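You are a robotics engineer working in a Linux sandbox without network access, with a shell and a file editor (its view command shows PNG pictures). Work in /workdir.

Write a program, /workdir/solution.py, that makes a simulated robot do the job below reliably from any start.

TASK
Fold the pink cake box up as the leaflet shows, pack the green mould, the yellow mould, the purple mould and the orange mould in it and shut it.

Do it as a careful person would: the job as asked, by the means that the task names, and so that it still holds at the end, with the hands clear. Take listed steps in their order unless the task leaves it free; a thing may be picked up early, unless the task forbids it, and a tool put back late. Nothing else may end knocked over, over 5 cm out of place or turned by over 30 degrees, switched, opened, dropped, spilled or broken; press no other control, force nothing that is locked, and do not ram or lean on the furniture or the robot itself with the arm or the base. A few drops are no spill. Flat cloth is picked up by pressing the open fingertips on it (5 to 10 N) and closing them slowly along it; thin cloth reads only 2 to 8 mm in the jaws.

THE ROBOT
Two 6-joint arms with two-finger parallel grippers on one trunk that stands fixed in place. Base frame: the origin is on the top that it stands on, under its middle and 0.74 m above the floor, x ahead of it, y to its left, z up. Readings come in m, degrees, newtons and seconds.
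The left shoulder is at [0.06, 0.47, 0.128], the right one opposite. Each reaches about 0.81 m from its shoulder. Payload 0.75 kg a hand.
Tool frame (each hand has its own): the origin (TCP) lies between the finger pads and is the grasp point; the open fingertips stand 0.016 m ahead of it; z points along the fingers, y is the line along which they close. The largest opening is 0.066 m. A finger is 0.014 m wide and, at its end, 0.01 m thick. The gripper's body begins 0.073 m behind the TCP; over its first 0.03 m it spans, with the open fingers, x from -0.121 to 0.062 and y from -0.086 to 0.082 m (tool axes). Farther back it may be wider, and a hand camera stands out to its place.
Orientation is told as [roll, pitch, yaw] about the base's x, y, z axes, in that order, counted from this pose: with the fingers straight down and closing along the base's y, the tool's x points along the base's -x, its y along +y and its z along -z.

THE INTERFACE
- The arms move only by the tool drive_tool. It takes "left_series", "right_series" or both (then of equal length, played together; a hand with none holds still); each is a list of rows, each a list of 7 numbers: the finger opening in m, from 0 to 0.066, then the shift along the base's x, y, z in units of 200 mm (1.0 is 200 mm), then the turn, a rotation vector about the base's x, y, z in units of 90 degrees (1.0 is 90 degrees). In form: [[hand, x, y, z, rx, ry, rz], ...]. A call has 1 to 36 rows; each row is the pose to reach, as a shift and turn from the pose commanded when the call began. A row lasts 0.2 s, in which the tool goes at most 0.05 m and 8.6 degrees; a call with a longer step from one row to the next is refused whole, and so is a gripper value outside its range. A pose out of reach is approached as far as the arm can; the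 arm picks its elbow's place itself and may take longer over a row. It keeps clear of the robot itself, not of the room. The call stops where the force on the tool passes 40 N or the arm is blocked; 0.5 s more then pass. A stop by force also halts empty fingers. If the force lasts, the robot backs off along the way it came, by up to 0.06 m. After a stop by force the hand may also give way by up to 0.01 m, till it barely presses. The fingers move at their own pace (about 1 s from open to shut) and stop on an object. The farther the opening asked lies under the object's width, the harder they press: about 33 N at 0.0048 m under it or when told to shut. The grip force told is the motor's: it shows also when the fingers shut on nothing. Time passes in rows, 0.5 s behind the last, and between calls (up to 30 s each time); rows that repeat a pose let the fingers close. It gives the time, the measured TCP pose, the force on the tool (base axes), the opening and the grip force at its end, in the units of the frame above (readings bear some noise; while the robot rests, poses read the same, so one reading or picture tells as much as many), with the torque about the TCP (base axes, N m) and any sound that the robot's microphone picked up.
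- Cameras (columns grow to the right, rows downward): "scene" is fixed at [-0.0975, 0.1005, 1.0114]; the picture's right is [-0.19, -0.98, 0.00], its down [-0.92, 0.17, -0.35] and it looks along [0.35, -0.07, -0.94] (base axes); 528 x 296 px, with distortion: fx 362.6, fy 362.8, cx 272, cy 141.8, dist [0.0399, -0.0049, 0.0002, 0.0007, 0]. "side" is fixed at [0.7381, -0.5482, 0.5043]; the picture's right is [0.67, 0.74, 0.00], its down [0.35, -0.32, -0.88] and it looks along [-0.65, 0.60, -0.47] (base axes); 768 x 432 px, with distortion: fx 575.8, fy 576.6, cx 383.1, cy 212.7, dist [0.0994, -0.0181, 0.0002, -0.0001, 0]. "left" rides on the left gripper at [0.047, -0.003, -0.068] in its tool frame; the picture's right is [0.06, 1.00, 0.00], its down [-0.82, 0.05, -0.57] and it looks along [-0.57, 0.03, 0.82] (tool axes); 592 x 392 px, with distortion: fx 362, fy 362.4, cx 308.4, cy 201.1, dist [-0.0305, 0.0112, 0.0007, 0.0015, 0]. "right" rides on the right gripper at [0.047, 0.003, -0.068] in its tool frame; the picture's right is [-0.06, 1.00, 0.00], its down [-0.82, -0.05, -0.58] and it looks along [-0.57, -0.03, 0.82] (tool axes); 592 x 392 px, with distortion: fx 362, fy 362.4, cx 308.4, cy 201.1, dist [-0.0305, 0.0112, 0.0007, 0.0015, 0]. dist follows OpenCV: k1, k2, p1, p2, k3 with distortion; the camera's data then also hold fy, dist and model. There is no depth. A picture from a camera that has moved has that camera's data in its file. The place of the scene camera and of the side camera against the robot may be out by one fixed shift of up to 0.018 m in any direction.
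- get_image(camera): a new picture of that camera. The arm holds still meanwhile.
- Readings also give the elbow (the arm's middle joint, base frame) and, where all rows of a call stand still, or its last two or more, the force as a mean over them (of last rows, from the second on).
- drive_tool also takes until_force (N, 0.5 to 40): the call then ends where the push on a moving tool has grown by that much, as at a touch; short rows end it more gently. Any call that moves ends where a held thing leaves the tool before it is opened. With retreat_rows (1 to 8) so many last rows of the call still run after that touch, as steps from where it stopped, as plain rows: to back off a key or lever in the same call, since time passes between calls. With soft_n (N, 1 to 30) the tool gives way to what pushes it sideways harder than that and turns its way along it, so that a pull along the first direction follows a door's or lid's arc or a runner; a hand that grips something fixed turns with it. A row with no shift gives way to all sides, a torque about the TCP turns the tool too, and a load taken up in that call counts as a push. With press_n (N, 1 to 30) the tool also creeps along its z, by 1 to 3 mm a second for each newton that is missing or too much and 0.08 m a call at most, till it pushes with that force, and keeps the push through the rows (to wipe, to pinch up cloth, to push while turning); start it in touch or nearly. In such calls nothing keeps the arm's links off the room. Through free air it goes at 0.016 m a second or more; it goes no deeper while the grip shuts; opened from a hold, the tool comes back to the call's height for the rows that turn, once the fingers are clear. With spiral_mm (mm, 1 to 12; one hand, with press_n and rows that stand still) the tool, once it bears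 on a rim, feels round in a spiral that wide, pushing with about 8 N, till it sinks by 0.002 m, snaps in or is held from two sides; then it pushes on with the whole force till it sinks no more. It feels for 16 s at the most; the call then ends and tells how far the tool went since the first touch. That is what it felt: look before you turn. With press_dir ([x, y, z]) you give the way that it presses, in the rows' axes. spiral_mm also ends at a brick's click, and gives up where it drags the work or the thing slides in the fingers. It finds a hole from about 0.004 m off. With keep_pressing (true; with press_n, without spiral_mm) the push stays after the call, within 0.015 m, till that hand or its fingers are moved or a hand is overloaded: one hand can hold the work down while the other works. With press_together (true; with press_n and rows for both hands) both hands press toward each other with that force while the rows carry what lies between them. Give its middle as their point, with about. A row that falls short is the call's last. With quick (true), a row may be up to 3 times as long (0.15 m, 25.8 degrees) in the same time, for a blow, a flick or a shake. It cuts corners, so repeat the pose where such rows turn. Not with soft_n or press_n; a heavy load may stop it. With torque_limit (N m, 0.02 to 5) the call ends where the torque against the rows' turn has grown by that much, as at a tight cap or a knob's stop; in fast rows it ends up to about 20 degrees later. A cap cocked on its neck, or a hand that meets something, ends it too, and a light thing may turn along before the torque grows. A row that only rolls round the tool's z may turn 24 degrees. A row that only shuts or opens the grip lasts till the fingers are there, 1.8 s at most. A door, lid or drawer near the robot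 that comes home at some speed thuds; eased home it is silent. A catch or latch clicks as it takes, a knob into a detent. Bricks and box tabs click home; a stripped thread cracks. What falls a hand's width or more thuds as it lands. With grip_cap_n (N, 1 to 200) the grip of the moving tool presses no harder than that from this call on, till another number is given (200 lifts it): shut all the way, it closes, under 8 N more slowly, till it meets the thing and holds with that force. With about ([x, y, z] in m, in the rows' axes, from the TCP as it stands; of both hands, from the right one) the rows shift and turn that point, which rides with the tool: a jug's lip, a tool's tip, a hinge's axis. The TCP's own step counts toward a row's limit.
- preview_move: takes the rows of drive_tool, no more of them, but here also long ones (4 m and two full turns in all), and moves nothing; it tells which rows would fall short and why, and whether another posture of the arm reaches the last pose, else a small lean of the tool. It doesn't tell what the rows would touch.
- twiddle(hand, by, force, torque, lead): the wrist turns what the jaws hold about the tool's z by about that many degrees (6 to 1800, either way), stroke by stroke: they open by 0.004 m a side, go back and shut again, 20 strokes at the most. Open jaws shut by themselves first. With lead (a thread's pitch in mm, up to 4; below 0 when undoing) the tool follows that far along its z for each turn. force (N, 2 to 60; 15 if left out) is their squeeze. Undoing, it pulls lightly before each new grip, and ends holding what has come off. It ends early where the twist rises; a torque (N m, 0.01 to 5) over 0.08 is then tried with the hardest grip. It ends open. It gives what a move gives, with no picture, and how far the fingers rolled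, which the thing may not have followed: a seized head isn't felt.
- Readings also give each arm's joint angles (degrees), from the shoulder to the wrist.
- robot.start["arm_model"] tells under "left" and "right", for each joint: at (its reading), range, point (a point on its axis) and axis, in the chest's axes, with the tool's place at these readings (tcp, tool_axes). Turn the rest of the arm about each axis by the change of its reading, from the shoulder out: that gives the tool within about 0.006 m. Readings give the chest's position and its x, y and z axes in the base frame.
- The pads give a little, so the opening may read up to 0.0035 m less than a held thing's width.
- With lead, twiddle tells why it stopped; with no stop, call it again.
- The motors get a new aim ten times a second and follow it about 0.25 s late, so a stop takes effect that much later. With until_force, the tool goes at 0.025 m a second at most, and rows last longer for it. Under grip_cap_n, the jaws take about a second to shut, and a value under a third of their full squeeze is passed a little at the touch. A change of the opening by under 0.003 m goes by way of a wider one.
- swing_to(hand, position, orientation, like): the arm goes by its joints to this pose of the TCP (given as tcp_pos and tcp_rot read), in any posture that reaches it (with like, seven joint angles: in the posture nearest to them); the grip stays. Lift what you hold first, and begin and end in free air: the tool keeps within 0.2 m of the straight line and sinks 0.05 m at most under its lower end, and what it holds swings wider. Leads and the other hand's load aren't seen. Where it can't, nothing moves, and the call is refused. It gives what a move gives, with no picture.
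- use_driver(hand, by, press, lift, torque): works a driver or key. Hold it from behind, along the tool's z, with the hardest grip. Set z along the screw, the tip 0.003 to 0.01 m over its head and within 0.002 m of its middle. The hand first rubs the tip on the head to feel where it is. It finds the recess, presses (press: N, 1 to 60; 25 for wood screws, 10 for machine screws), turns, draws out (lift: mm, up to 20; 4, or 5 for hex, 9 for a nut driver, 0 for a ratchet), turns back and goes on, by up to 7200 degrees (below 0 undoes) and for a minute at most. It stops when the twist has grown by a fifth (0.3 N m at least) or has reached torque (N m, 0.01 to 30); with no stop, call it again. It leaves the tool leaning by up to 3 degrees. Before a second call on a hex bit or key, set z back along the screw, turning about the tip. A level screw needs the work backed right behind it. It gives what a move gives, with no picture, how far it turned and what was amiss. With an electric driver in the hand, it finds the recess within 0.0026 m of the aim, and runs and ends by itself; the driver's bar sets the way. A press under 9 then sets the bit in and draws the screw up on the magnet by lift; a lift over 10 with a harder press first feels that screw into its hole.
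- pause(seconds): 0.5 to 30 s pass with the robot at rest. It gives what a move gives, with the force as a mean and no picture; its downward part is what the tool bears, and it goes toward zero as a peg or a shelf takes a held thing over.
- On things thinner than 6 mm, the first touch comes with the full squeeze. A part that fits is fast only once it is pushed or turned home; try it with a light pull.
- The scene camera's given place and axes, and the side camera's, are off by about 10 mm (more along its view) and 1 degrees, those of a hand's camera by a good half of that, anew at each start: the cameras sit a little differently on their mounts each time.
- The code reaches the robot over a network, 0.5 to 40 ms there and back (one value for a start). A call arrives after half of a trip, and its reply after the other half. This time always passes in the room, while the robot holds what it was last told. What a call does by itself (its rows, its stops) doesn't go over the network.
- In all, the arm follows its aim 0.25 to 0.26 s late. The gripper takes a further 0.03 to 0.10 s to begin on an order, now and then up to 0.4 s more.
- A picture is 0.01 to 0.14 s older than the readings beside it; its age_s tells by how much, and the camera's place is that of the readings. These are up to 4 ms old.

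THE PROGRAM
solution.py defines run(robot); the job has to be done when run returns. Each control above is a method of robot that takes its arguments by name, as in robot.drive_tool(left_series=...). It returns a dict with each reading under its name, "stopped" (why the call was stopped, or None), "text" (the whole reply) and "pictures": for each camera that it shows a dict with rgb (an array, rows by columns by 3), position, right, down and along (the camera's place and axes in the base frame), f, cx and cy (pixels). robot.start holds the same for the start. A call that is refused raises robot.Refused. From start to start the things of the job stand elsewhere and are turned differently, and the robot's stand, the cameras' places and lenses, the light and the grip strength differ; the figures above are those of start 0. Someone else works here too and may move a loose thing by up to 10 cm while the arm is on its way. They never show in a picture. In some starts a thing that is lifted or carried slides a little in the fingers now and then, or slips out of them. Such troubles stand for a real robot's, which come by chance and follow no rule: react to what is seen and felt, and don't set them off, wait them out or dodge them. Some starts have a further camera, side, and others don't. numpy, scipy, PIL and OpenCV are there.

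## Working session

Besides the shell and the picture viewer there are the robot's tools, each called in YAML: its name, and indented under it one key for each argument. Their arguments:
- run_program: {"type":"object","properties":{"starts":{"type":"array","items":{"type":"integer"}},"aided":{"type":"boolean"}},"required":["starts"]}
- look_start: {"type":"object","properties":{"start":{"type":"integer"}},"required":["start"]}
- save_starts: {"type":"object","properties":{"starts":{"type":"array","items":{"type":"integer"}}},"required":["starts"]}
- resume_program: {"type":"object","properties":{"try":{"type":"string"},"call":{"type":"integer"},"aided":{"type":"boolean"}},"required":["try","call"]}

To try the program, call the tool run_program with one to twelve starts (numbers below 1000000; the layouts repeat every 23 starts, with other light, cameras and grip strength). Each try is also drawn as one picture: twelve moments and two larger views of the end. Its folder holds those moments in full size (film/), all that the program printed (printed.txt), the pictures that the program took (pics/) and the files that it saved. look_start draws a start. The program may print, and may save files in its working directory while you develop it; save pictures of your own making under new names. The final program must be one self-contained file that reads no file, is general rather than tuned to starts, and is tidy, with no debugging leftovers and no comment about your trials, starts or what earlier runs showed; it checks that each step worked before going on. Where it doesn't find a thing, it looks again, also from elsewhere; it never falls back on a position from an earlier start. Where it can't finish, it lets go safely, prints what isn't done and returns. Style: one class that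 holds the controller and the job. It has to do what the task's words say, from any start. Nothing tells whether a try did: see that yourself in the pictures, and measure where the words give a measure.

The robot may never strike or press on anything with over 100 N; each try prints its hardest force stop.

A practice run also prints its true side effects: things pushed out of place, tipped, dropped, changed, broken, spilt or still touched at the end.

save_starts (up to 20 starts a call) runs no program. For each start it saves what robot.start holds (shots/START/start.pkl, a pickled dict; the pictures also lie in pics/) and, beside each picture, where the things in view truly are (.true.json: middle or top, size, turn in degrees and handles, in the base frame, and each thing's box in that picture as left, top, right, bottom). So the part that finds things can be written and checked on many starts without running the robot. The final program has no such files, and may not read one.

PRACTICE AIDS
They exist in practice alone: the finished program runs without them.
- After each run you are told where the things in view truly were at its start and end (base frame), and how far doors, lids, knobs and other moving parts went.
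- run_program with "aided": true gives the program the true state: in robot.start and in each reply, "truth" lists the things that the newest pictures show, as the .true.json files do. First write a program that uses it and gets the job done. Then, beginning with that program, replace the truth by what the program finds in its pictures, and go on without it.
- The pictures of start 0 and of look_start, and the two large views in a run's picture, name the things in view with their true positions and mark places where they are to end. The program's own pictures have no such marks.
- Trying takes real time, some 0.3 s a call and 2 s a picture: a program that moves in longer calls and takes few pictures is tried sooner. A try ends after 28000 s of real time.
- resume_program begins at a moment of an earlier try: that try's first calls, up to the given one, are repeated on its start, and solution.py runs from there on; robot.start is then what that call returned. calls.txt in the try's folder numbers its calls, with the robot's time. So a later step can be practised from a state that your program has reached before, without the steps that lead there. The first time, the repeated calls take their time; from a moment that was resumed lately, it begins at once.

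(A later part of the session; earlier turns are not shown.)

```bash
cd /workdir/src; sed -n 1,330p d_job.py
```

```text
    def get_bearings(self):
        """Find the blank, the moulds and the table's edge, and calibrate arms and cameras on the blank."""
        for hand in (RIGHT, LEFT):
            self.park(hand)
        for _ in range(3):
            scene = self.photograph('scene')
            if not self.find_blank(scene):
                self.est['x'] = np.nan
                if not any(self.find_blank(self.view_from(h, self.viewpoint(h, 200 * X, 60 * SIDE[h], 20, 420, 0)))
                           for h in SIDE):
                    continue
            self.edge = self.find_edge([scene])
            self.note_moulds(scene)
            views = self.survey(RIGHT) + self.survey(LEFT)
            later = self.photograph('scene')
            if abs(later.vote - scene.vote)[self.outline(scene, self.placed())].mean() < .06 \
                    and self.calibrate(later, views):
                self.edge = self.find_edge([later] + views)
                self.note_moulds(later)
                self.seen = dict(self.est)
                return
        raise RuntimeError('the blank was not found')

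    def measure(self, views):
        """Fit pose and angles, starting from the best mix of what was last seen and what is expected."""
        expected = {name: self.est[name] for name in FOLDS}
        pose, mixes = dict(x=12, y=12, yaw=4), []
        self.search(views, pose, 2)
        for share in np.linspace(0, 1, 9):
            self.est.update({name: a + share * (self.seen.get(name, 0) - a) for name, a in expected.items()})
            mixes.append((self.overlap(views) - 6 * share, {name: self.est[name] for name in FOLDS}))
        self.est.update(max(mixes, key=lambda mix: mix[0])[1])
        self.search(views, pose | {name: 8 for name in FOLDS}, 3)
        priors = self.priors(pose | {name: 3 for name in FOLDS})
        for view in views:
            priors |= self.wobble(view.name, *((.2, .7) if view.camera in SIDE else (.04, .7)))
        self.doubt = self.refine(views, priors)
        return sum((abs(self.misfit(v)) < 1.5).sum() for v in views) / max(60, sum(v.expected for v in views))

    def look(self, *hands, lean=42):
        """Measure the box again, with the scene camera and these hands' cameras or the free one."""
        hands = hands or [OTHER[self.holder]]
        expected = dict(self.est)
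        for azimuths in ((50, 70, 30, 90), (90, 20, 70, 110), (20, 50, 0)):
            views = []
            for hand in hands:
                k, middle = SIDE[hand], self.on_box(-15, 0, 25 + 45 * sin(self.est['back']))

                def plan(azimuth, distance, roll):
                    return [self.viewpoint(hand, middle, k * azimuth, lean, distance, k * (azimuth + roll))]

                choices = product(azimuths, (340, 400), (180, 135, 225, 90, 270))
                views.append(self.view_from(hand, *self.choose(hand, plan, choices, margin=15, room=50)))
            views.append(self.photograph('scene'))
            for shift in ((0, 0), *product((-70, 0, 70), repeat=2)):
                self.est.update(expected)
                self.est.update(x=expected['x'] + shift[0], y=expected['y'] + shift[1])
                self.search(views, dict(x=30, y=30, yaw=10), 2)
                if self.overlap(views) > 0 and self.measure(views) > .6:
                    self.seen = dict(self.est)
                    self.visible = {colour for view in views[::-1] for colour in self.note_moulds(view)}
                    return
            self.est.update(expected)
        raise RuntimeError('the box was not recognised')

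    # ---- Holding the box

    def across(self, x, y, heading, side=1):
        """A maker of way points in the upright plane through (x, y) of the box, across a crease.

        It takes the distance out and up, the pitch of the line along which the jaws close, and the
        opening. With `face` -1 or 1 the place is that of the inner or outer finger's pad.
        """
        origin, out = self.on_box(x, y, 0), self.turned(turn(Z, heading) @ X)

        def way(r, z, pitch, gap=0, face=0, lean=0, press=0):
            pitched = turn(np.cross(out, Z), pitch)
            return Way(origin + r * out + z * Z - pitched @ out * face * gap / 2,
                       pitched @ turn(out, lean) @ frame(-Z, side * out), gap, -press * Z)

        return way

    def fingertip(self, x, y, z, azimuth, lean, roll=0):
        """Shut fingers that touch the point (x, y, z) of the box from above."""
        rise = (7 * abs(cos(roll)) + 10 * abs(sin(roll))) * sin(lean)
        return [Way(self.on_box(x, y, z + rise), self.turned(tilt(azimuth, lean, roll)))]

    def press_down(self, hand, choices, force, height=14, **options):
        way, = self.choose(hand, self.fingertip, choices, **options)
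        self.travel(hand, moved(way, height * Z))
        self.move(hand, way, pressing(way, force), speed=40)

    def tangent(self, name, x, y, axes, angles):
        """Shut fingers that touch the outer face of a panel at its point (x, y)."""
        point, panel = self.on_panel(name, x, y, 0, angles)
        local = SHUT_FINGERS @ axes.T @ panel + (x, y, 0)
        within = (local @ SLABS[name].normals[2:].T - SLABS[name].offsets[2:]).max(1) < 1
        return Way(point - panel[:, 2] * local[within, 2].max(), axes)

    def check_grip(self, hand, thickness, what):
        if self.opening(hand) < thickness:
            raise RuntimeError(f'{what} is not in the {hand} hand')

    def pinch_wall(self, hand, ways, force):
        above, astride = ways[:2]
        self.travel(hand, above)
        self.move(hand, astride)
        self.move(hand, astride._replace(gap=0))
        self.move(hand, pressing(astride._replace(gap=0), force), rest=1)
        self.check_grip(hand, 1, 'the wall')
        self.holder = hand

    def grab_front(self, hand, y, force=8, sides=(-1, 1), then=lambda way: []):
        k = SIDE[hand]

        def plan(side, more):
            at = partial(self.across(54.1, k * (y + more / 2), 0, side * k), lean=-k * (20 + more))
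            return [at(*radial(75, 89), 30), at(*radial(38, 89), 30), *then(at(*radial(38, 89)))]

        self.pinch_wall(hand, self.choose(hand, plan, product(sides, (0, 10, 18)),
                                          touch=side_wall(1)[1:] + side_wall(-1)[1:]), force)
        self.est['front'] = 89

    def grab_side(self, hand):
        k = SIDE[hand]

        def plan(side, lean, x):
            way = self.across(x, 104.8 * k, 90 * k, side * k)(*radial(42, 90), 34, lean=lean * k)
            return [backed(way, 36), way]

        touch = side_wall(k) + ['front ear' + SIGN[k], 'back ear' + SIGN[k]]
        choices = (1, 25, 12), (1, 32, 14), (1, 25, 20), (-1, 32, 14)
        self.pinch_wall(hand, self.choose(hand, plan, choices, touch=touch), 10)

    def let_go(self):
        if self.holder:
            hand, self.holder = self.holder, None
            self.lift(hand, 0)
            self.withdraw(hand, 45, 30)
            self.park(hand)

    def slide(self, y, yaw=0):
        """Slide the held box along the table, as far from the trunk as reach and edge allow."""
        place = np.array([min(270, self.edge - 62 - 60 * sin(abs(yaw))), y, 0])
        way, start, angle = self.aim(self.holder), self.on_box(0, 0, 0), yaw - self.est['yaw']
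        if norm(place - start) < 15 and abs(angle) < 5:
            return False
        turns = [(start + u * (place - start), turn(Z, u * angle)) for u in np.linspace(0, 1, 5)]
        ways = [Way(centre + t @ (way.tip - start), t @ way.axes, 0, -2 * Z) for centre, t in turns]
        self.move(self.holder, *ways, ways[-1]._replace(push=way.push))
        self.check_grip(self.holder, 1, 'the wall')
        self.est.update(zip(POSE, (*place[:2], yaw)))
        return True

    def steady(self, hand, grip, y, yaw=0):
        """Have a hand hold the box at y: by the front wall, `grip` from its middle, or by the side."""
        fresh = (self.holder, self.grip) != (hand, grip) or self.opening(hand) < 1
        if fresh:
            self.let_go()
            if grip == 'side':
                self.grab_side(hand)
            else:
                self.grab_front(hand, grip)
            self.grip = grip
        if self.slide(y, yaw) or fresh:
            self.look()

    # ---- Front and back wall

    def drag(self, place, yaw, force=6):
        """Press a fingertip of each hand on the flat blank and slide it."""
        start, first, ways = self.on_box(0, 0, 0), self.est['yaw'], {}

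        def plan(k, point, lean):
            return [Way(start + u * (place - start) + turn(Z, a) @ (point[0], k * point[1], 3 + 10 * sin(lean)),
                        turn(Z, a / 2) @ tilt(90 * k, lean, 90 * k))
                    for u, a in line((0, first), (1, yaw), 7)]

        for hand in (RIGHT, LEFT):
            choices = product([SIDE[hand]], ((-15, 130), (25, 115), (-30, 95)), (15, 5, 25))
            ways[hand] = self.choose(hand, plan, choices, alone=True)
            self.travel(hand, moved(ways[hand][0], 15 * Z))
        self.move_both({h: [w[0], pressing(w[0], force)] for h, w in ways.items()}, 40)
        self.move_both({h: [b._replace(push=force * (.3 * unit(b.tip - a.tip) - Z)) for a, b in zip(w, w[1:])]
                        + [w[-1], moved(w[-1], 20 * Z)] for h, w in ways.items()}, 50)
        self.est.update(zip(POSE, (*place[:2], yaw)))

    def to_edge(self):
        """Lay the blank so that its front wall overhangs the table and its lid is clear of the trunk."""
        yaw = np.interp(self.edge, (260, 360), (20, 0))
        place = np.array([self.edge - 12 - (turn(Z, yaw) @ (54.1, -25, 0))[0], -130, 0])
        for _ in range(4):
            miss = self.on_box(0, 0, 0) - place
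            if abs(miss[0]) < 10 and abs(miss[1]) < 16 and abs(self.est['yaw'] - yaw) < 6:
                return
            self.drag(place, yaw)
            self.look(LEFT, RIGHT)
        raise RuntimeError('the blank does not slide to the edge')

    @staticmethod
    def scoop(at, length, angle, gap, depth, lean):
        """The outer finger under the free end of a flap that stands at this angle."""
        finger = max(angle, 42)
        return at(length * cos(angle) + 1.5 * sin(angle) - depth * cos(finger),
                  1.5 + length * sin(angle) - 1.5 * cos(angle) - depth * sin(finger), finger - 90, gap, 1, lean)

    def fold_front(self):
        """Scoop the overhanging front wall up, pinch it and overbend it so that it rests upright."""
        self.to_edge()
        at = self.across(54.1, -25, 0, -1)

        def plan(lean, pinch):
            sweep = (0, 66), (16, 60), (32, 50), (42, 34), (pinch - 6, 20), (pinch, 12)
            return [at(r, z, pitch, OPEN, 1, lean) for r, z, pitch in ((74, 14, -30), (66, -22, -35), (44, -22, -48))] \
                + [self.scoop(at, 56.5, a, gap, 20, lean * min(1, (pinch - a) / 30)) for a, gap in sweep] \
                + [at(*radial(40, pinch))] + [at(*radial(40, a), press=3) for a in span(pinch, 149, 10)]

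        ways = self.choose(RIGHT, plan, ((0, 54), (15, 60), (25, 66), (35, 70)), slice(10), touch=PANELS, alone=True)
        self.park(LEFT)
        self.travel(RIGHT, ways[0])
        self.press_down(LEFT, [(38, 45, 3, 110, lean) for lean in (30, 38, 45)], 16)
        self.move(RIGHT, *ways[1:9], speed=55)
        self.move(RIGHT, ways[9], rest=2)
        self.est['front'] = 60
        self.check_grip(RIGHT, 1, 'the front wall')
        self.lift(LEFT, 15)
        self.park(LEFT)
        self.move(RIGHT, *ways[10:])
        self.wait(12)
        self.move(RIGHT, *[at(*radial(40, a), press=2) for a in span(149, 90, 10)])
        self.withdraw(RIGHT, 40, 30)
        self.est.update({'front': 88, 'front ear+': -12, 'front ear-': -12})
        self.look(LEFT, RIGHT)

    def fold_back(self, top=150):
        """Tip the blank to get a finger under the lid's end, then lay the lid over the base and back."""
        at = self.across(-54.1, -20, 180)

        def plan(first, last):
            def pinch(angle):
                lag = angle - 30 * max(0, angle - 110) / (top - 110)
                return at(161 * cos(angle) + 22 * cos(lag), 1.5 + 161 * sin(angle) + 22 * sin(lag), lag - 90, lean=last)

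            sweep = (18, 66), (26, 56), (35, 40), (42, 26), (50, 14)
            return [at(r, 26, -48, OPEN, 1, first) for r in (219, 183)] \
                + [self.scoop(at, 211, a, gap, 28, np.interp(a, (18, 50), (first, last))) for a, gap in sweep] \
                + [pinch(a) for a in (50, 65, 80, 95, 110, 120, 130, 138, 145, top)]

        def tipped(way):
            return swung(way, self.on_box(0, 229, 0), self.turned(X), -24)

        ways = self.choose(RIGHT, plan, product((-20, -32, -10), (-20, -30, -40)), touch=PANELS, alone=True)
        self.travel(RIGHT, ways[0])
        self.grab_front(LEFT, 50, 2, (1,), tipped)
        level = self.aim(LEFT)
        self.move(LEFT, *tipped(level))
        self.check_grip(LEFT, 1, 'the front wall')
        self.move(RIGHT, ways[1], speed=60)
        self.move(LEFT, tipped(level)[0], level)
        self.withdraw(LEFT, 40, 30)
        self.holder = None
        self.press_down(LEFT, [(10, 150, 3, 90, lean) for lean in (35, 28)], 15, 30)
        self.move(RIGHT, *ways[2:7])
        self.move(RIGHT, ways[7], rest=2)
        self.est['back'] = 50
        self.check_grip(RIGHT, 1, 'the lid')
        self.move(RIGHT, *ways[8:], speed=120)
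        self.est.update(back=138, lid=15, tuck=-32)
        self.lift(LEFT, 15)
        self.press_down(LEFT, [(-6, 60, 22, 90, lean) for lean in (20, 30, 12)], 12, 40, touch=('lid', 'back', 'wing+'))
        self.wait(12)
        self.lift(LEFT, 40)
        self.park(LEFT)
        self.move(RIGHT, *ways[-2:9:-1], speed=150)
        self.withdraw(RIGHT, 45, 30)
        self.est.update({'back': 91, 'lid': 0, 'tuck': -12, 'back ear+': -27, 'back ear-': -27})
        self.look(LEFT, RIGHT)

    def straighten_back(self, k, angle=88.5):
        """Push the back wall upright, with a finger behind the lid's wing."""
        hand, wing = HAND[k], 'wing' + SIGN[k]

        def plan(lean):
            axes = self.turned(tilt(90 * k, lean))
            ways = [self.tangent(wing, -184, k * 122, axes, {'back': a})
                    for a in (min(self.est['back'], angle) - 7, angle, angle - 6)]
            return [backed(ways[0], 40), *ways, backed(ways[-1], 40)]

        ways = self.choose(hand, plan, ((20,), (28,), (35,)), touch=(wing, 'lid', 'tuck'))
        self.travel(hand, ways[0])
        self.move(hand, *ways[1:3], speed=50, rest=2)
        self.move(hand, *ways[3:])
        self.est['back'] = angle
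        self.look()

    # ---- Ears and side walls

    def fold_ear(self, wall, k):
        """Sweep an ear inward with the shut fingers and hold it overbent."""
        hand, name, front = HAND[k], f'{wall} ear{SIGN[k]}', wall == 'front'
        self.steady(OTHER[hand], 72, -85, 0 if k > 0 else np.interp(self.edge, (260, 340), (15, 5)))
        first = self.est[name] - 14
        inward, outward = [first, *span(first, 160, 13)], span(160, 66, 24)

        def plan(azimuths, leans, radii):
            ways = []
            for angle in (*inward, *outward):
                azimuth, lean, r = (np.interp(angle, (-40, 0, 50, 100, 150), np.resize(v, 5))
                                    for v in (azimuths, leans, radii))
                axes = self.turned(tilt(k * azimuth, lean, 180 - k * azimuth))
                ways.append(self.tangent(name, 83 if front else -83, k * (105 + r), axes, {name: angle}))
            return [moved(ways[0], self.turned((0 if front else -8, 0, 45))), *ways, backed(ways[-1], 45)]

        choices = [(0, 12, 34), (40, 16, 34), (55, 24, 34)] if front else [
            ((a, min(a - 12, 78), 50, 28, 5), (lean, max(lean - 3, 42), 42, 36, 34), (42, 42, 40, 36, 35))
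            for a, lean in ((84, 49), (88, 46), (90, 53), (78, 52), (98, 42), (108, 38))]
        ways = self.choose(hand, plan, choices, touch=[name], room=9, skip=3)
        self.travel(hand, ways[0])
        self.move(hand, *ways[1:len(inward) + 1], speed=70)
        self.wait(3)
        self.move(hand, *ways[len(inward) + 1:], speed=100)
        self.est[name] = 85
        self.look()

    @staticmethod
    def on_flap(outer, top, inner, distance):
        """Out and up of a point on the inner wall's outer face, for these angles of the three creases."""
        headings = outer, outer + top, outer + top + inner, outer + top + inner - 90
        lengths = 56.1, 6.8, distance, 1.5
        return np.dot(lengths, cos(headings)), 1.5 + np.dot(lengths, sin(headings))
```

```bash
cd /workdir/src; sed -n 331,625p d_job.py
```

```text
    def raise_side(self, k):
        """Tip the box so that a finger gets under a side flap, and bend the flap up."""
        hand, names = HAND[k], side_wall(k)
        holder = OTHER[hand]
        self.steady(holder, *((72, -85) if k > 0 else (50, 0)))

        def plan(x, lean):
            at = partial(self.across(x, 108.2 * k, 90 * k, k), lean=lean * k)

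            def under(outer, top):
                r, z = self.on_flap(outer, top, top, 28)
                pitch = np.clip(outer + 2 * top - 100, -46, -10)
                return at(r + 10 * cos(pitch), z + 10 * sin(pitch), pitch)

            return [at(135, 44, -48), at(86, 44, -48), *[under(a, .35 * a) for a in span(22, 90, 10)],
                    under(90, 45), at(20, 85, -10), at(65, 90, -10), at(70, 125, -10)]

        ways = self.choose(hand, plan, ((8, 12), (8, 20), (15, 12)), touch=names)
        self.travel(hand, ways[0])
        held = self.aim(holder)
        rest, angle = (110, 15) if self.est['outer' + SIGN[-k]] > 25 else (229, 12)
        up = [moved(held, 0), *swung(held, self.on_box(0, -k * rest, 0), self.turned(X), k * angle)]
        self.move(holder, *up)
        self.check_grip(holder, 1, 'the front wall')
        self.move(hand, ways[1])
        self.move(holder, *up[-2::-1], held._replace(push=1.5 * held.push))
        self.move(hand, *ways[2:-3], speed=60)
        self.move(hand, *ways[-3:], speed=120)
        self.move(holder, held)
        self.est.update(zip(names, (45, 31, 3)))
        self.look()

    def roll_side(self, k):
        """Stand the outer wall up, roll the inner wall over the ears and press its tabs home."""
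        hand, names = HAND[k], side_wall(k)
        self.steady(OTHER[hand], 50, 0)
        for _ in range(2):
            if self.est['back'] < 85:
                self.straighten_back(k)

        def plan(x, lean):
            at = partial(self.across(x, 108.2 * k, 90 * k, k), face=-1, lean=lean * k)

            def behind(outer, top):
                r, z = self.on_flap(outer, top, top, 28)
                return at(r + 10, z, 0, 64)

            def inside(heading, pitch, spare, top=100, press=0):
                r, z = self.on_flap(90, top, heading - 90 - top, 47)
                return at(r, z, pitch, min(64, (1.5 + spare - r) * cos(pitch) + (58 - z) * sin(pitch)), press=press)

            return [at(92, 122, 0, 64), at(92, 72, 0, 64), *[behind(a, .35 * a) for a in (70, 80, 90)],
                    behind(90, 40), at(-35, 70, 0, 64), at(-52, 66, 0, 64),
                    inside(190, 0, 14, press=1), inside(205, 0, 8, press=2), inside(220, 3, 3, press=2),
                    inside(235, 6, 0, press=2), inside(245, 10, 0, 85), inside(255, 11, 0, 72), inside(270, 11, 0, 70)]

        ways = self.choose(hand, plan, ((4, 12), (6, 16), (8, 20)), touch=names, margin=10, room=8, skip=3)
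        self.clicks = 0
        self.travel(hand, ways[0])
        self.move(hand, *ways[1:8], speed=60)
        self.move(hand, *ways[8:12], speed=30)
        self.wait(8)
        self.move(hand, *ways[12:14], speed=30)
        self.move(hand, ways[14]._replace(gap=0), rest=3)
        eased = Way(self.tool(hand, self.true_joints(hand))[0], ways[14].axes, self.opening(hand) - 3, -3 * Z)
        self.move(hand, eased, rest=1)
        for more in (0, 3.1, 6.2):
            self.move(hand, *[eased._replace(gap=eased.gap + more + x) for x in span(0, 3.1, .4)])
        self.move(hand, Way(eased.tip, eased.axes, 40))
        self.move(hand, backed(self.aim(hand), 60))
        self.est.update(zip(names, (90, 80, 100)))
        self.look()
        if self.side_stands(k):
            self.press_down(hand, [(4, 104.8 * k, 60.5, k * a, 12, 180 - k * a) for a in (0, 45, 90)], 14, 20, touch=names)
            self.wait(.6)
            self.lift(hand, 30)
            self.look()
            if self.clicks and self.side_stands(k):
                self.latched.add(k)

    def side_stands(self, k):
        return self.est['outer' + SIGN[k]] > 80 and sum(self.est[name] for name in side_wall(k)) > 250

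    # ---- Moulds

    def locate(self, colour):
        """Fix a mould's place from two close views; without it, search from higher up."""
        for distance in (190, 300, 400):
            self.note_moulds(self.photograph('scene'))
            guess = self.moulds.get(colour, np.array([170, 220, 0])) + 19 * Z
            sights = []
            for azimuths in ((-90, -60, -120, -30), (30, 0, 60)):
                def plan(azimuth, roll):
                    return [self.viewpoint(LEFT, guess, azimuth, 22, distance, roll)]

                choices = product(azimuths, (180, 135, 225, 90, 270))
                view = self.view_from(LEFT, *self.choose(LEFT, plan, choices, margin=15, room=35))
                sights.append(self.sight(view, colour))
                self.note_moulds(view)
            if all(sights):
                planes = [(np.eye(3) - np.outer(ray, ray), eye) for eye, ray in sights]
                point = np.linalg.solve(sum(p for p, _ in planes), sum(p @ eye for p, eye in planes))
                if max(norm(p @ (point - eye)) for p, eye in planes) < 4 and 8 < point[2] < 45:
                    self.moulds[colour] = np.r_[point[:2], np.clip(point[2] - 19.5, 0, 12)]
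                    return self.moulds[colour]
        raise RuntimeError(f'the {colour} mould was not found')

    def is_packed(self, colour):
        x, y, _ = (self.moulds.get(colour, 999 * X) - self.on_box(0, 0, 0)) @ self.turned(np.eye(3))
        return abs(x) < 45 and abs(y) < 95

    def pack(self, colour):
        """Pinch a mould by its rim and stand it in its place in the row."""
        if not self.packing:
            self.steady(RIGHT, 50, 20)
            self.let_go()
            self.look(LEFT, lean=25)
            self.packing = True
        foot, goal = self.locate(colour), self.on_box(-14, 44 * list(HUES).index(colour) - 66, 3.5)

        def rim(centre, azimuth, sway):
            heading = turn(Z, azimuth)
            return Way(centre + heading @ (17.5, 0, 7 + 6 * sin(sway)), heading @ turn(X, -sway) @ tilt(0, 21, 90))

        def put(sway):
            way = rim(goal, self.est['yaw'], sway)
            return [moved(way, self.turned(shift)) for shift in ((20, 0, 80), (8, 0, 36), (3, 0, 15), (0, 0, 0))]

        sway = max((0, 10, 20, 28), key=lambda s: min(1, self.rate(LEFT, put(s), 14, 1, touch=('base', *HUES))))

        def get(azimuth):
            way = rim(foot, azimuth, sway)._replace(gap=20)
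            return [moved(way, turn(Z, azimuth) @ (8, 0, 45)), way]

        above, astride = self.choose(LEFT, get, product((0, -30, 30, -60, 60, -90, 90)), touch=[colour], skip=3)
        down = put(sway)
        self.travel(LEFT, above)
        self.move(LEFT, astride, speed=60)
        self.move(LEFT, astride._replace(gap=0))
        self.check_grip(LEFT, 1.5, f'the {colour} mould')
        del self.moulds[colour]
        ring = [foot + (22 * cos(a), 22 * sin(a), z) for a in range(0, 360, 45) for z in (0, 21)]
        self.load[LEFT] = (ring - astride.tip) @ astride.axes
        self.lift(LEFT, 80)
        self.check_grip(LEFT, 1.5, f'the {colour} mould')
        self.travel(LEFT, down[0])
        self.check_grip(LEFT, 1.5, f'the {colour} mould')
        self.move(LEFT, *down[1:], speed=60)
        self.load[LEFT] = np.zeros((0, 3))
        self.move(LEFT, down[-1]._replace(gap=9))
        self.move(LEFT, *[way._replace(gap=9) for way in down[-2::-1]])
        self.look(LEFT, lean=25)

    # ---- Lid

    def fold_tuck(self, top=120):
        """Pinch the tuck flap from the side and overbend it."""
        self.steady(RIGHT, 'side', -30)
        first, rest = self.est['tuck'], .62 * top
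        inward = [first, *span(first, top, 12)]

        def plan(slant, side):
            def pinch(angle, gap=0):
                point, axes = self.on_panel('tuck', -251, 78, 1.5, {'tuck': angle})
                return Way(point, axes @ frame((sin(slant), -cos(slant), 0), side * Z), gap)

            return [backed(pinch(first, 44), 40), pinch(first, 44), *map(pinch, (*inward, *span(top, rest, 15))),
                    pinch(rest, 26), backed(pinch(rest, 26), 45)]

        ways = self.choose(LEFT, plan, product((20, 30, 10), (1, -1)), touch=['tuck'])
        self.travel(LEFT, ways[0])
        self.move(LEFT, ways[1])
        self.move(LEFT, ways[2])
        self.check_grip(LEFT, 1, 'the tuck flap')
        self.move(LEFT, *ways[3:len(inward) + 2])
        self.wait(10)
        self.move(LEFT, *ways[len(inward) + 2:])
        self.est['tuck'] = 70
        self.look()

    def fold_wing(self, k, top=148):
        """Sweep a wing in with one finger, then squeeze it against the lid."""
        hand, name, squeezed = HAND[k], 'wing' + SIGN[k], 46 * sin(top) + 3
        self.steady(OTHER[hand], 'side', -30 if k > 0 else 20)

        def plan(slant, side):
            def at(ahead, out, gap=44):
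                point, axes = self.on_panel('lid', -170, k * (97 + out), 1.5 + ahead - gap / 2)
                return Way(point, axes @ frame((cos(slant), -k * sin(slant), 0), side * k * Z), gap)

            return [at(-26, 75), at(-26, 37), at(-12, 37), at(5, 35), at(18, 26), at(26, 14), at(31, 2), at(32, -11),
                    at(32, -40, 40), at(squeezed - 1.5, -40, squeezed), at(56, -40, 64), at(56, 30, 64)]

        ways = self.choose(hand, plan, product((70, 80, 55), (1, -1)), touch=(name, 'lid'))
        self.travel(hand, ways[0])
        self.move(hand, *ways[1:9], speed=60)
        self.move(hand, ways[9])
        self.wait(5)
        self.move(hand, *ways[10:])
        self.est[name] = 86
        self.look()

    def shut(self):
        """With the fingers astride the tuck flap's crease, steer the flap in; then press the lid down."""
        if self.holder:
            self.let_go()
            self.look(LEFT)
        lid, tuck = self.est['lid'], self.est['tuck']

        def plan(y, side):
            def astride(lid, tuck, on_tuck, on_lid, press):
                angles = dict(back=91.4, lid=lid, tuck=tuck)
                a, b = (self.on_panel(name, x, y, 0, angles)[0] for name, x in (('tuck', -215 - on_tuck), ('lid', on_lid - 215)))
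                return Way((a + b) / 2, frame(np.cross(self.turned(Y), a - b), side * (a - b)), norm(a - b), -press * Z)

            def on_top(lid):
                point = self.on_panel('lid', -178, y, 0, dict(back=91.4, lid=lid))[0]
                return Way(point + self.turned(33 * X), self.turned(frame(-Z, side * X)), OPEN, -5 * Z)

            ways = [astride(*row) for row in (
                (lid, tuck, 24, 16, 0), (lid, tuck + 10, 24, 18, 3), (12, 92, 26, 22, 4), (25, 100, 30, 28, 4),
                (38, 105, 35, 35, 3), (50, 110, 38, 38, 3), (58, 112, 37, 38, 3), (66, 110, 32, 38, 3))]
            return [backed(ways[0], 45), *ways, on_top(74), on_top(82), on_top(89)]

        ways = self.choose(LEFT, plan, product((30, 50), (1, -1)), touch=('lid', 'tuck'))
        self.travel(LEFT, ways[0])
        self.move(LEFT, *ways[1:], speed=45)
        self.wait(12)
        self.move(LEFT, moved(ways[-1], 0), moved(ways[-1], 50 * Z), speed=30)
        self.est.update(back=90, lid=89, tuck=90)
        self.look(LEFT, RIGHT)

    # ---- The job

    def steps(self):
        """For each step: what it brings about, how to tell that it is done, and how to do it."""
        def over(name, angle):
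            return lambda: self.est[name] > angle

        yield 'the blank found', lambda: bool(self.seen), self.get_bearings
        yield 'the front wall folded', over('front', 70), self.fold_front
        yield 'the back wall folded', over('back', 55), self.fold_back
        for k, wall in product((-1, 1), ('back', 'front')):
            name = f'{wall} ear{SIGN[k]}'
            yield f'the {name} folded', over(name, 65), partial(self.fold_ear, wall, k)
        for k in (1, -1):
            yield f'the side flap{SIGN[k]} raised', over('outer' + SIGN[k], 25), partial(self.raise_side, k)
        for k in (-1, 1):
            yield f'the side wall{SIGN[k]} locked', partial(self.latched.__contains__, k), partial(self.roll_side, k)
        for colour in HUES:
            yield f'the {colour} mould packed', partial(self.is_packed, colour), partial(self.pack, colour)
        yield 'the tuck flap folded', over('tuck', 55), self.fold_tuck
        for k in (1, -1):
            yield f'the wing{SIGN[k]} folded', over('wing' + SIGN[k], 78), partial(self.fold_wing, k)
        yield 'the lid shut', over('lid', 84), self.shut

    def release(self):
        """Open both hands, draw them back and park them."""
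        self.holder = None
        for hand in SIDE:
            self.load[hand] = np.zeros((0, 3))
            self.withdraw(hand, 45 if self.aim(hand).tip[2] < 190 else 0, max(30, self.gap[hand]))
        for hand in SIDE:
            self.park(hand)

    def ensure(self, aim, done, do):
        for _ in range(3):
            if done():
                return True
            try:
                do()
            except (RuntimeError, self.robot.Refused) as trouble:
                print(f'Trouble on the way to {aim}: {trouble}')
                self.release()
                if self.seen:
                    self.look(LEFT, RIGHT)
        return done()

    def work(self):
        left = list(self.steps())
        try:
            while left and self.ensure(*left[0]):
                left.pop(0)
        except (RuntimeError, self.robot.Refused) as trouble:
            print(f'Cannot go on: {trouble}')
        try:
            self.release()
        except (RuntimeError, self.robot.Refused) as trouble:
            print(f'The hands could not be parked: {trouble}')
        print('Not done: ' + ', '.join(step[0] for step in left) if left else 'The box is packed and shut.')


def run(robot):
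    Packer(robot).work()
```

```bash
cd /workdir/src; cat dbg.py off.py t3.py t4.py dry.py; ls /workdir/runs | tail -8; ls /workdir/runs/062*; nproc
```

```text
import pickle, sys, time, traceback
np.set_printoptions(precision=1, suppress=True, linewidth=220)
NAMES = {'front': 'front wall', 'back': 'back wall', 'lid': 'lid', 'tuck': 'tuck flap'}
for k_, n_ in (('+', 'right '), ('-', 'left ')):
    NAMES.update({'front ear' + k_: n_ + 'front ear', 'back ear' + k_: n_ + 'back ear', 'outer' + k_: n_ + 'outer wall',
                  'top' + k_: n_ + 'wall top', 'inner' + k_: n_ + 'inner wall', 'wing' + k_: n_ + 'lid wing'})
SHORT = lambda n: n.replace('front ear', 'fe').replace('back ear', 'be').replace('outer', 'o').replace('inner', 'i')
import builtins
def print(*a):
    with open('log.txt', 'a') as f: builtins.print(*a, file=f)
    if not str(a[0]).startswith(' '): builtins.print(*a, end='; ')
VERBOSE = False; SAVE = True; SIDECAM = False


class Spy:
    def __init__(s, rb):
        s.rb = rb; s.n = 0; s.start = rb.start; s.Refused = rb.Refused; s.tr = {}; s.when = {}; s.box = None; s.tm = []; s.t = 0; s.take(rb.start)
    def take(s, r):
        s.t = r.get('time', s.t)
        for t in r.get('truth') or ():
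            if t['name'] == 'pink cake box': s.box = t
            for k, n in NAMES.items():
                if t['name'] == 'pink cake box ' + n: s.tr[k] = t['now']; s.when[k] = s.n
        if r.get('truth'): s.tm = [t for t in r['truth'] if t['name'] == 'mould'] or s.tm
        if r.get('stopped'): print(f'    STOP #{s.n}', r['stopped'][:70])
        for l in r.get('text', '').splitlines():
            if any(w in l for w in ('click', 'thud', 'crack', 'out of reach')): print(f'    NOTE #{s.n}', l[:120])
        return r
    def __getattr__(s, k):
        def f(**a): s.n += 1; return s.take(getattr(s.rb, k)(**a))
        return f


class Dbg(Packer):
    shown = {}; nlog = 0; stop_at = None; raw = {}
    def state(s): return {k: v for k, v in s.__dict__.items() if k not in ('robot', 'raw', 'stop_at')} | {'reading': {k: v for k, v in s.reading.items() if k != 'pictures'}}
    def truth(s):
        b = s.robot.box
        return dict(s.robot.tr, x=b['centre'][0] * 1e3, y=b['centre'][1] * 1e3, yaw=b['yaw'] - 90, tilt=b['tilt']) if b else {}
    def develop(s, camera, picture):
        v = super().develop(camera, picture); s.raw = dict(list(s.raw.items())[-24:]); s.raw[v.name] = (camera, picture, {k: x for k, x in s.reading.items() if k not in ('pictures', 'truth')}); return v
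    def dump(s, tag, views, before):
        s.nlog += 1
        if SAVE: pickle.dump(dict(tag=tag, state=before, pics=[s.raw[v.name] for v in views], truth=s.truth(), tm=s.robot.tm), open(f'look{s.nlog:02d}.pkl', 'wb'))
    def calibrate(s, scene, views):
        before = pickle.loads(pickle.dumps(s.state())); ok = super().calibrate(scene, views); s.dump('cal', [scene] + views, before)
        print('  cal', ok, 'support', [round(100 * s.support(v)) for v in [scene] + views], 'own', np.std([s.vector(v.name) for v in views], 0).round(2).tolist())
        if VERBOSE:
            for h in SIDE: print('  ', h, s.vector(h + ' joints'), s.vector(h), s.vector(h + ' flex')[1:3].round(2).tolist())
        s.report('cal'); return ok
    def measure(s, views):
        before = pickle.loads(pickle.dumps(s.state())); q = super().measure(views); s.dump('look', views, before); s.report(f'look{s.nlog} {q:.2f}'); return q
    def report(s, tag):
        t = s.truth(); o = f'  {tag} t{s.robot.t:.0f} ({s.est["x"]:.0f} {s.est["y"]:.0f} {s.est["yaw"]:.0f})'
        if t: o += ' err' + str(np.array([s.est[k] - t[k] for k in POSE])) + (f' tilt{t["tilt"]}' if t['tilt'] else '')
        for k in FOLDS:
            fresh = k in t and s.robot.when[k] >= s.robot.n - 4; e = s.est[k] - t[k] if fresh else 0
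            if abs(s.est[k] - s.shown.get(k, 0)) > 4 or abs(e) > 5:
                o += f' {SHORT(k)}={s.est[k]:.0f}' + (f'[{t[k]:.0f}]' if abs(e) > 2 else ''); s.shown = {**s.shown, k: s.est[k]}
        print(o)
    def locate(s, colour):
        p = super().locate(colour)
        if s.robot.tm:
            M = np.array([t['centre'] for t in s.robot.tm]) * 1e3 - 10.5 * Z; print('  mould', p, 'err', p - M[norm(M - p).argmin()])
        return p
    def choose(s, hand, plan, choices, part=slice(None), **o):
        ways = super().choose(hand, plan, choices, part, **o); r = s.rate(hand, ways[part], **o)
        if r < (1 if VERBOSE else .5):
            q = None; m = []
            for w in ways[part]: q = s.solve(hand, w, q); m.append((s.margin(hand, q), s.clearance(hand, q, w.gap, o.get('skip', 2), o.get('touch', ()), o.get('alone', False))))
            m = np.array(m); print('    tight', plan.__qualname__.split('.')[1], hand, 'margin %.0f@%d room %.0f@%d' % (m[:, 0].min(), m[:, 0].argmin(), m[:, 1].min(), m[:, 1].argmin()))
        return ways
    def play(s, tracks, **o):
        for h, t in tracks.items():
            m = min(s.margin(h, r[0]) for r in t) if not o else 9
            if m < 2: print('    !! margin', h, round(m), traceback.extract_stack()[-3].name)
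            if o:
                c = min(s.clearance(h, r[0], r[1]) for r in t)
                if c < 0: print('    !! travel room', h, round(c), traceback.extract_stack()[-3].name)
        super().play(tracks, **o)
        if SIDECAM and not o and 'side' in s.robot.start['pictures']: s.robot.get_image(camera='side'); s.say(traceback.extract_stack()[-3].name + ':' + str(traceback.extract_stack()[-3].lineno), *tracks)
    def say(s, tag, *hs):
        t = s.truth(); o = f'    {tag} #{s.robot.n}'
        for h in hs: o += f' {h[0].upper()}e{s.tool(h, s.true_joints(h))[0] - s.aim(h).tip} F{np.round(s.reading[h + "_wrist_force"])} g{s.opening(h):.1f}'
        last = getattr(s, 'last', {}); s.last = t
        print(o, ' '.join(f'{SHORT(k)}={v:.0f}' for k, v in t.items() if abs(v - last.get(k, v)) > 1.5))
    def ensure(s, aim, done, do):
        if s.stop_at and s.stop_at in aim: raise SystemExit
        if not done():
            name = aim[4:].replace(' ', '_'); print(f'{name} #{s.robot.n}')
            if SAVE: pickle.dump(s.state() | {'n': s.robot.n}, open(f'at_{name}.pkl', 'wb'))
        return super().ensure(aim, done, do)


def go(robot, resume=None, stop_at=None):
    if resume:
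        s = Dbg.__new__(Dbg); d = pickle.load(open(resume, 'rb')); s.robot = Spy(robot); s.robot.n = d.pop('n'); s.__dict__.update(d)
    else: s = Dbg(Spy(robot))
    s.stop_at = stop_at
    try: s.work()
    except SystemExit: pickle.dump(s.state() | {'n': s.robot.n}, open('at_end.pkl', 'wb')); print('stopped at', s.robot.n)
    return s
import sys,pickle,time,glob; sys.path.insert(0,'../dev')
from sol import *
np.set_printoptions(precision=1,suppress=True,linewidth=200)
def load(f,cls=Packer):
    d=pickle.load(open(f,'rb')); s=cls.__new__(cls); s.__dict__.update(d['state']); V=[]
    for c,p,r in d['pics']: s.reading=r; V.append(s.develop(c,p))
    return s,V,d
def draw(s,v,k=1):
    im=cv2.resize(v.rgb.clip(0,255).astype(np.uint8)[...,::-1],None,fx=k,fy=k,interpolation=cv2.INTER_CUBIC); m=cv2.resize(v.hidden.astype(np.uint8),None,fx=k,fy=k)>0; im[m]=im[m]*.6
    for n,(R,t) in s.placed().items(): cv2.polylines(im,[((s.project(v,t+(PANELS[n].outline+1.5*Z)@R.T)*k+(k-1)/2)*16).astype(np.int32)],True,(255,255,0),1,cv2.LINE_AA,4) if DRAWMODEL else 0
    ch,f,n=v.edges; r=s.misfit(v)
    for p,e in zip(f,r): cv2.circle(im,(int(k*p[0]+k/2),int(k*p[1]+k/2)),1,(0,255,0) if abs(e)<1.5 else (0,0,255),-1)
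    return im
DRAWMODEL=True
def sheet(ims,nc,f='../tmp/v.png'):
    H=max(i.shape[0] for i in ims); W=max(i.shape[1] for i in ims); ims=[np.pad(i,((0,H-i.shape[0]),(0,W-i.shape[1]),(0,0))) for i in ims]; ims+=[0*ims[0]]*(-len(ims)%nc)
    cv2.imwrite(f,np.vstack([np.hstack(ims[i:i+nc]) for i in range(0,len(ims),nc)]))
from off import *
# per-view camera poses against the true blank, then linear model comparison
out={}
for n in(0,4,9,11):
    s,V,d=load(f'../runs/062_start{n}/look01.pkl'); s.calibrate(V[0],V[1:]); T=d['truth']; free=dict(s.est); rows=[]
    for v in V[1:]:
        for i in range(3): s.match(v,3); s.adjust([v],s.wobble(v.name,5,30),.75)
        r=s.misfit(v); J=[]
        for i in range(6): s.est[v.name,i]+=.01; J.append((s.misfit(v)-r)/.01); s.est[v.name,i]-=.01
        J=np.array(J); H=(J/(1+(r/.75)**2))@J.T; p,R=s.camera(v); B,c=s.placed()['base']
        rows.append(dict(h=v.camera,q=v.joints,w=v.weight,p=(p-c)@B,R=B.T@R,H=H,p0=v.place,R0=v.axes,sup=s.support(v)))
    out[n]=(rows,T,[free[k] for k in POSE])
pickle.dump(out,open('cal.pkl','wb'))
from off import *
out=pickle.load(open('cal.pkl','rb')); s=Packer(SimpleNamespace(start=pickle.load(open('../shots/0/start.pkl','rb'))))
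def J(h,q,w,pt):
    tip,R,P,A=s.chain(h,q); k=np.pi/180; Jq=np.r_[A.T,np.cross(A,pt-P).T*k]; sh=s.shoulder[h]
    geo=[]
    for j in range(1,6):
        for e in np.eye(3):
            fr=frame(A[j],A[j-1] if j!=2 else P[2]-P[1]); e=fr@e; geo.append((np.r_[e,np.cross(e,pt-P[j])*k],np.r_[0,0,0,e]))
    return dict(off=Jq,flex=(Jq*(w-[0,6,3,0,0,0]))[:,1:3],gain=Jq*q/57,cyc=np.c_[Jq*sin(q),Jq*cos(q)],cyc2=np.c_[Jq*sin(2*q),Jq*cos(2*q)],bshift=np.r_[np.zeros((3,3)),np.eye(3)],btilt=np.r_[np.eye(3),np.cross(np.eye(3),pt-sh).T*k][:,:2],
        lrot=np.array([g[0] for g in geo]).T,lshift=np.array([g[1] for g in geo]).T,wflex=Jq[:,3:]*np.array([np.cross(tip+R@[-28,0,-111]-P[j],-Z*7e-3)@A[j] for j in(3,4,5)]))
def fit(n,sig,fixed=True,own=(.2,.7)):
    rows,T,_=out[n]; B=turn(Z,T['yaw']); c=np.array([T['x'],T['y'],0]); A=[];b=[];ld=0
    for r in rows:
        p,R=c+B@r['p'],B@r['R']; F=np.kron(np.eye(2),R.T); y=F@np.r_[between(r['R0'],R),p-r['p0']]; j=J(r['h'],r['q'],r['w'],p)
        M=np.hstack([F@j[k]*sig[k] for k in sig]+[np.diag([.6]*3+[5]*3)]); M=np.c_[M*(r['h']==LEFT),M*(r['h']==RIGHT)]
        G=-F@np.c_[np.r_[0,0,0,X],np.r_[0,0,0,Y],np.r_[Z,np.cross(Z,p-c)*np.pi/180]]*([.3,.3,.3] if fixed else [20,20,3])
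        W=np.linalg.cholesky(np.linalg.inv(np.linalg.inv(r['H'])+np.diag([own[0]**2]*3+[own[1]**2]*3))).T; A.append(W@np.c_[M,G]); b.append(W@y); ld-=2*np.log(np.diag(W)).sum()
    A=np.vstack(A);b=np.concatenate(b); H=A.T@A+np.eye(A.shape[1]); x=np.linalg.solve(H,A.T@b); chi=((A@x-b)**2).sum()+x@x
    return chi+np.linalg.slogdet(H)[1]+ld,chi,x,H
base=dict(off=np.array([2,1,1,2.5,2,2]))
if __name__=='__main__':
  for name,ex in [('-',{})]+[(f'{k}{v}',{k:v}) for k,vs in dict(flex=(.08,),gain=(.2,.5),cyc=(.2,.5),cyc2=(.1,.3),bshift=(1,3),btilt=(.2,.5),lrot=(.1,.3),lshift=(.5,1.5),wflex=(.5,1.5)).items() for v in vs]:
    R=[fit(n,base|ex) for n in out]; Fr=[fit(n,base|ex,False) for n in out]
    print(name.ljust(10),'evid',np.round([r[0] for r in R]),round(sum(r[0] for r in R)),'chi',np.round([r[1] for r in R]),'free',np.round([r[1] for r in Fr]),'err',np.round([r[2][-3:-1]*20 for r in Fr]).ravel())
  print('sigma',np.sqrt(np.diag(np.linalg.inv(fit(0,base,False)[3])))[-3:]*[20,20,3])
  for own in((.05,.3),(.1,.5),(.1,1),(.2,.7),(.3,1),(.15,.3)): print(own,round(sum(fit(n,base,True,own)[0] for n in out)))
"""kinematic dry run: perfect robot, every step succeeds"""
import sys,pickle,time; sys.path.insert(0,'../dev')
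import dsol; from dsol import *
import lay
dsol.SAVE=False; dsol.VERBOSE='-v' in sys.argv
EDGE={6:310,8:310,12:260,7:410,9:410,18:410,19:410}
class Robot:
    class Refused(Exception): pass
    def __init__(s,n):
        s.start=pickle.load(open(f'/workdir/shots/{n}/start.pkl','rb')); s.t=0; s.k=Packer(s); s.q=dict(s.k.joints); s.c={h:s.k.tcp(h,s.q[h]) for h in SIDE}; s.g={h:.066 for h in SIDE}
    def reply(s):
        r=dict(s.start,time=s.t,stopped=None,text='')
        for h in SIDE:
            p,R=s.k.tcp(h,s.q[h]); r[h+'_tcp_pos']=p/1e3; r[h+'_tcp_rot']=Rotation.from_matrix(R@DOWN).as_euler('xyz',degrees=True); r[h+'_joint angles']=np.insert(s.q[h],2,0); r[h+'_finger_gap']=max(s.g[h],.004)
        return r
    def swing_to(s,hand,position,orientation,like):
        s.c[hand]=np.array(position)*1e3,Rotation.from_euler('xyz',orientation,degrees=True).as_matrix()@DOWN; s.q[hand]=np.array(like)[JOINTS]; s.t+=2.5; return s.reply()
    def drive_tool(s,**k):
        for h in SIDE:
            p0,R0=s.c[h]
            for row in k.get(h+'_series',[]):
                row=np.array(row); p=p0+row[1:4]*200; R=spin(row[4:]*90)@R0; f=3 if k.get('quick') else 1
                if norm(p-s.c[h][0])>50*f or norm(between(s.c[h][1],R))>8.6*f: print('!! REFUSED',h,norm(p-s.c[h][0]).round(),norm(between(s.c[h][1],R)).round(1),[x.name for x in traceback.extract_stack()[-7:-4]])
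                s.q[h]=s.k.solve(h,Way(p+TIP*R[:,2],R),s.q[h]); s.c[h]=p,R; s.g[h]=row[0]
        s.t+=.5+.2*len(k.get('left_series') or k['right_series']); return s.reply()
    def get_image(s,camera): s.t+=1.2; return {'pictures':s.start['pictures']}
    def pause(s,seconds): s.t+=seconds; return s.reply()
class Dry(Dbg):
    def photograph(s,c): s.robot.get_image(camera=c)
    def get_bearings(s):
        for h in(RIGHT,LEFT): s.park(h)
        tr=lay.things(s.no); b=[x for x in tr if x['name']=='pink cake box'][0]; s.est.update(x=b['centre'][0]*1e3,y=b['centre'][1]*1e3,yaw=b['yaw']-90); s.edge=EDGE.get(s.no,360)
        s.moulds=dict(zip(HUES,np.unique([x['centre'] for x in tr if x['name']=='mould'],axis=0)*1e3-10.5*Z)); n=len(s.survey(RIGHT)+s.survey(LEFT)); s.seen=dict(s.est)
        if n<18: print('views',n)
    def search(s,*a): pass
    def overlap(s,v): return 1
    def measure(s,v): s.clicks=1; return 1
    def note_moulds(s,v): return []
    def sight(s,v,c): s.flip=-getattr(s,'flip',1); r=unit(np.array([s.flip*.3,0,-1])); return s.moulds[c]+19.5*Z-200*r,r
    def pack(s,c): super().pack(c); s.moulds[c]=s.on_box(-14,44*list(HUES).index(c)-66,3)
    def fold_ear(s,w,k):
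        super().fold_ear(w,k)
        if w=='back': s.est['back']=75
    def ensure(s,aim,done,do): s.aimed=aim; return Packer.ensure(s,aim,done,do)
class Syn(Dbg):
    """synthetic pictures of what the program expects"""
    def photograph(s,c):
        rb=s.robot.rb; k=rb.k; p=dict(rb.start['pictures'][c]); p['dist']=np.zeros(5); s.robot.get_image(camera=c)
        if c in SIDE:
            tip,R=k.tool(c,rb.q[c]); p['position']=(tip+R@k.mount[c][0])/1e3; p['right'],p['down'],p['along']=(R@k.mount[c][1]).T
        if s.seen: k.est.update({a:s.est[a] for a in(*POSE,*FOLDS)})
        else: b=[x for x in lay.things(s.no) if x['name']=='pink cake box'][0]; k.est.update(x=b['centre'][0]*1e3,y=b['centre'][1]*1e3,yaw=b['yaw']-90)
        if not k.moulds: k.moulds=dict(zip(HUES,np.unique([x['centre'] for x in lay.things(s.no) if x['name']=='mould'],axis=0)*1e3-10.5*Z))
        for i,m in enumerate(HUES):
            if s.seen and m not in s.moulds: k.moulds[m]=k.on_box(-14,44*i-66,3)
        v=k.develop(c,p); H,W=v.vote.shape; G=np.stack(np.meshgrid(np.arange(W),np.arange(H)),-1).reshape(-1,2); eye,r=k.rays(v,G)
        im=np.where(((eye-r*eye[2]/r[:,2:])[:,:1]<EDGE.get(s.no,360)),[90,140,160],[150,150,140]); m=cv2.dilate(k.outline(v,k.placed()).astype(np.uint8),np.ones((7,7))).ravel()>0
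        im[np.nonzero(m)[0][meets_pink(eye,r[m],k.placed())]]=230,160,180
        for n,col in zip(HUES,((20,160,60),(220,190,20),(100,20,170),(240,100,20))): im[norm(np.cross(k.moulds[n]+19.5*Z-eye,unit(r)))<21]=col
        p['rgb']=im.reshape(H,W,3).astype(np.uint8); s.clicks=1; return s.develop(c,p)
import builtins
for n in [int(a) for a in sys.argv[1:] if a[0]!='-']:
    t=time.time(); s=(Syn if '-s' in sys.argv else Dry)(Spy(Robot(n))); s.no=n; s.aimed=''; dsol.print=lambda *a:builtins.print(*a,'<',s.aimed[4:]); print('==',n); s.work(); print(round(s.robot.t),'s',s.robot.n,'calls, cpu',round(time.time()-t))
061_start0
061_start11
061_start4
061_start9
062_start0
062_start11
062_start4
062_start9
/workdir/runs/062_start0:
at_back_ear-_folded.pkl
at_back_wall_folded.pkl
at_blank_found.pkl
at_end.pkl
at_front_ear-_folded.pkl
at_front_wall_folded.pkl
calls.txt
film
film.png
log.txt
look01.pkl
look02.pkl
look03.pkl
look04.pkl
look05.pkl
look06.pkl
look07.pkl
look08.pkl
pics
printed.txt
solution.py

/workdir/runs/062_start11:
at_back_ear-_folded.pkl
at_back_wall_folded.pkl
at_blank_found.pkl
at_end.pkl
at_front_ear-_folded.pkl
at_front_wall_folded.pkl
calls.txt
film
film.png
log.txt
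look01.pkl
look02.pkl
look03.pkl
look04.pkl
look05.pkl
look06.pkl
look07.pkl
pics
printed.txt
solution.py

/workdir/runs/062_start4:
at_back_ear-_folded.pkl
at_back_wall_folded.pkl
at_blank_found.pkl
at_end.pkl
at_front_ear-_folded.pkl
at_front_wall_folded.pkl
calls.txt
film
film.png
log.txt
look01.pkl
look02.pkl
look03.pkl
look04.pkl
look05.pkl
look06.pkl
look07.pkl
look08.pkl
pics
printed.txt
solution.py

/workdir/runs/062_start9:
at_back_ear-_folded.pkl
at_back_wall_folded.pkl
at_blank_found.pkl
at_end.pkl
at_front_ear-_folded.pkl
at_front_wall_folded.pkl
calls.txt
film
film.png
log.txt
look01.pkl
look02.pkl
look03.pkl
look04.pkl
look05.pkl
look06.pkl
look07.pkl
look08.pkl
pics
printed.txt
solution.py
2
```

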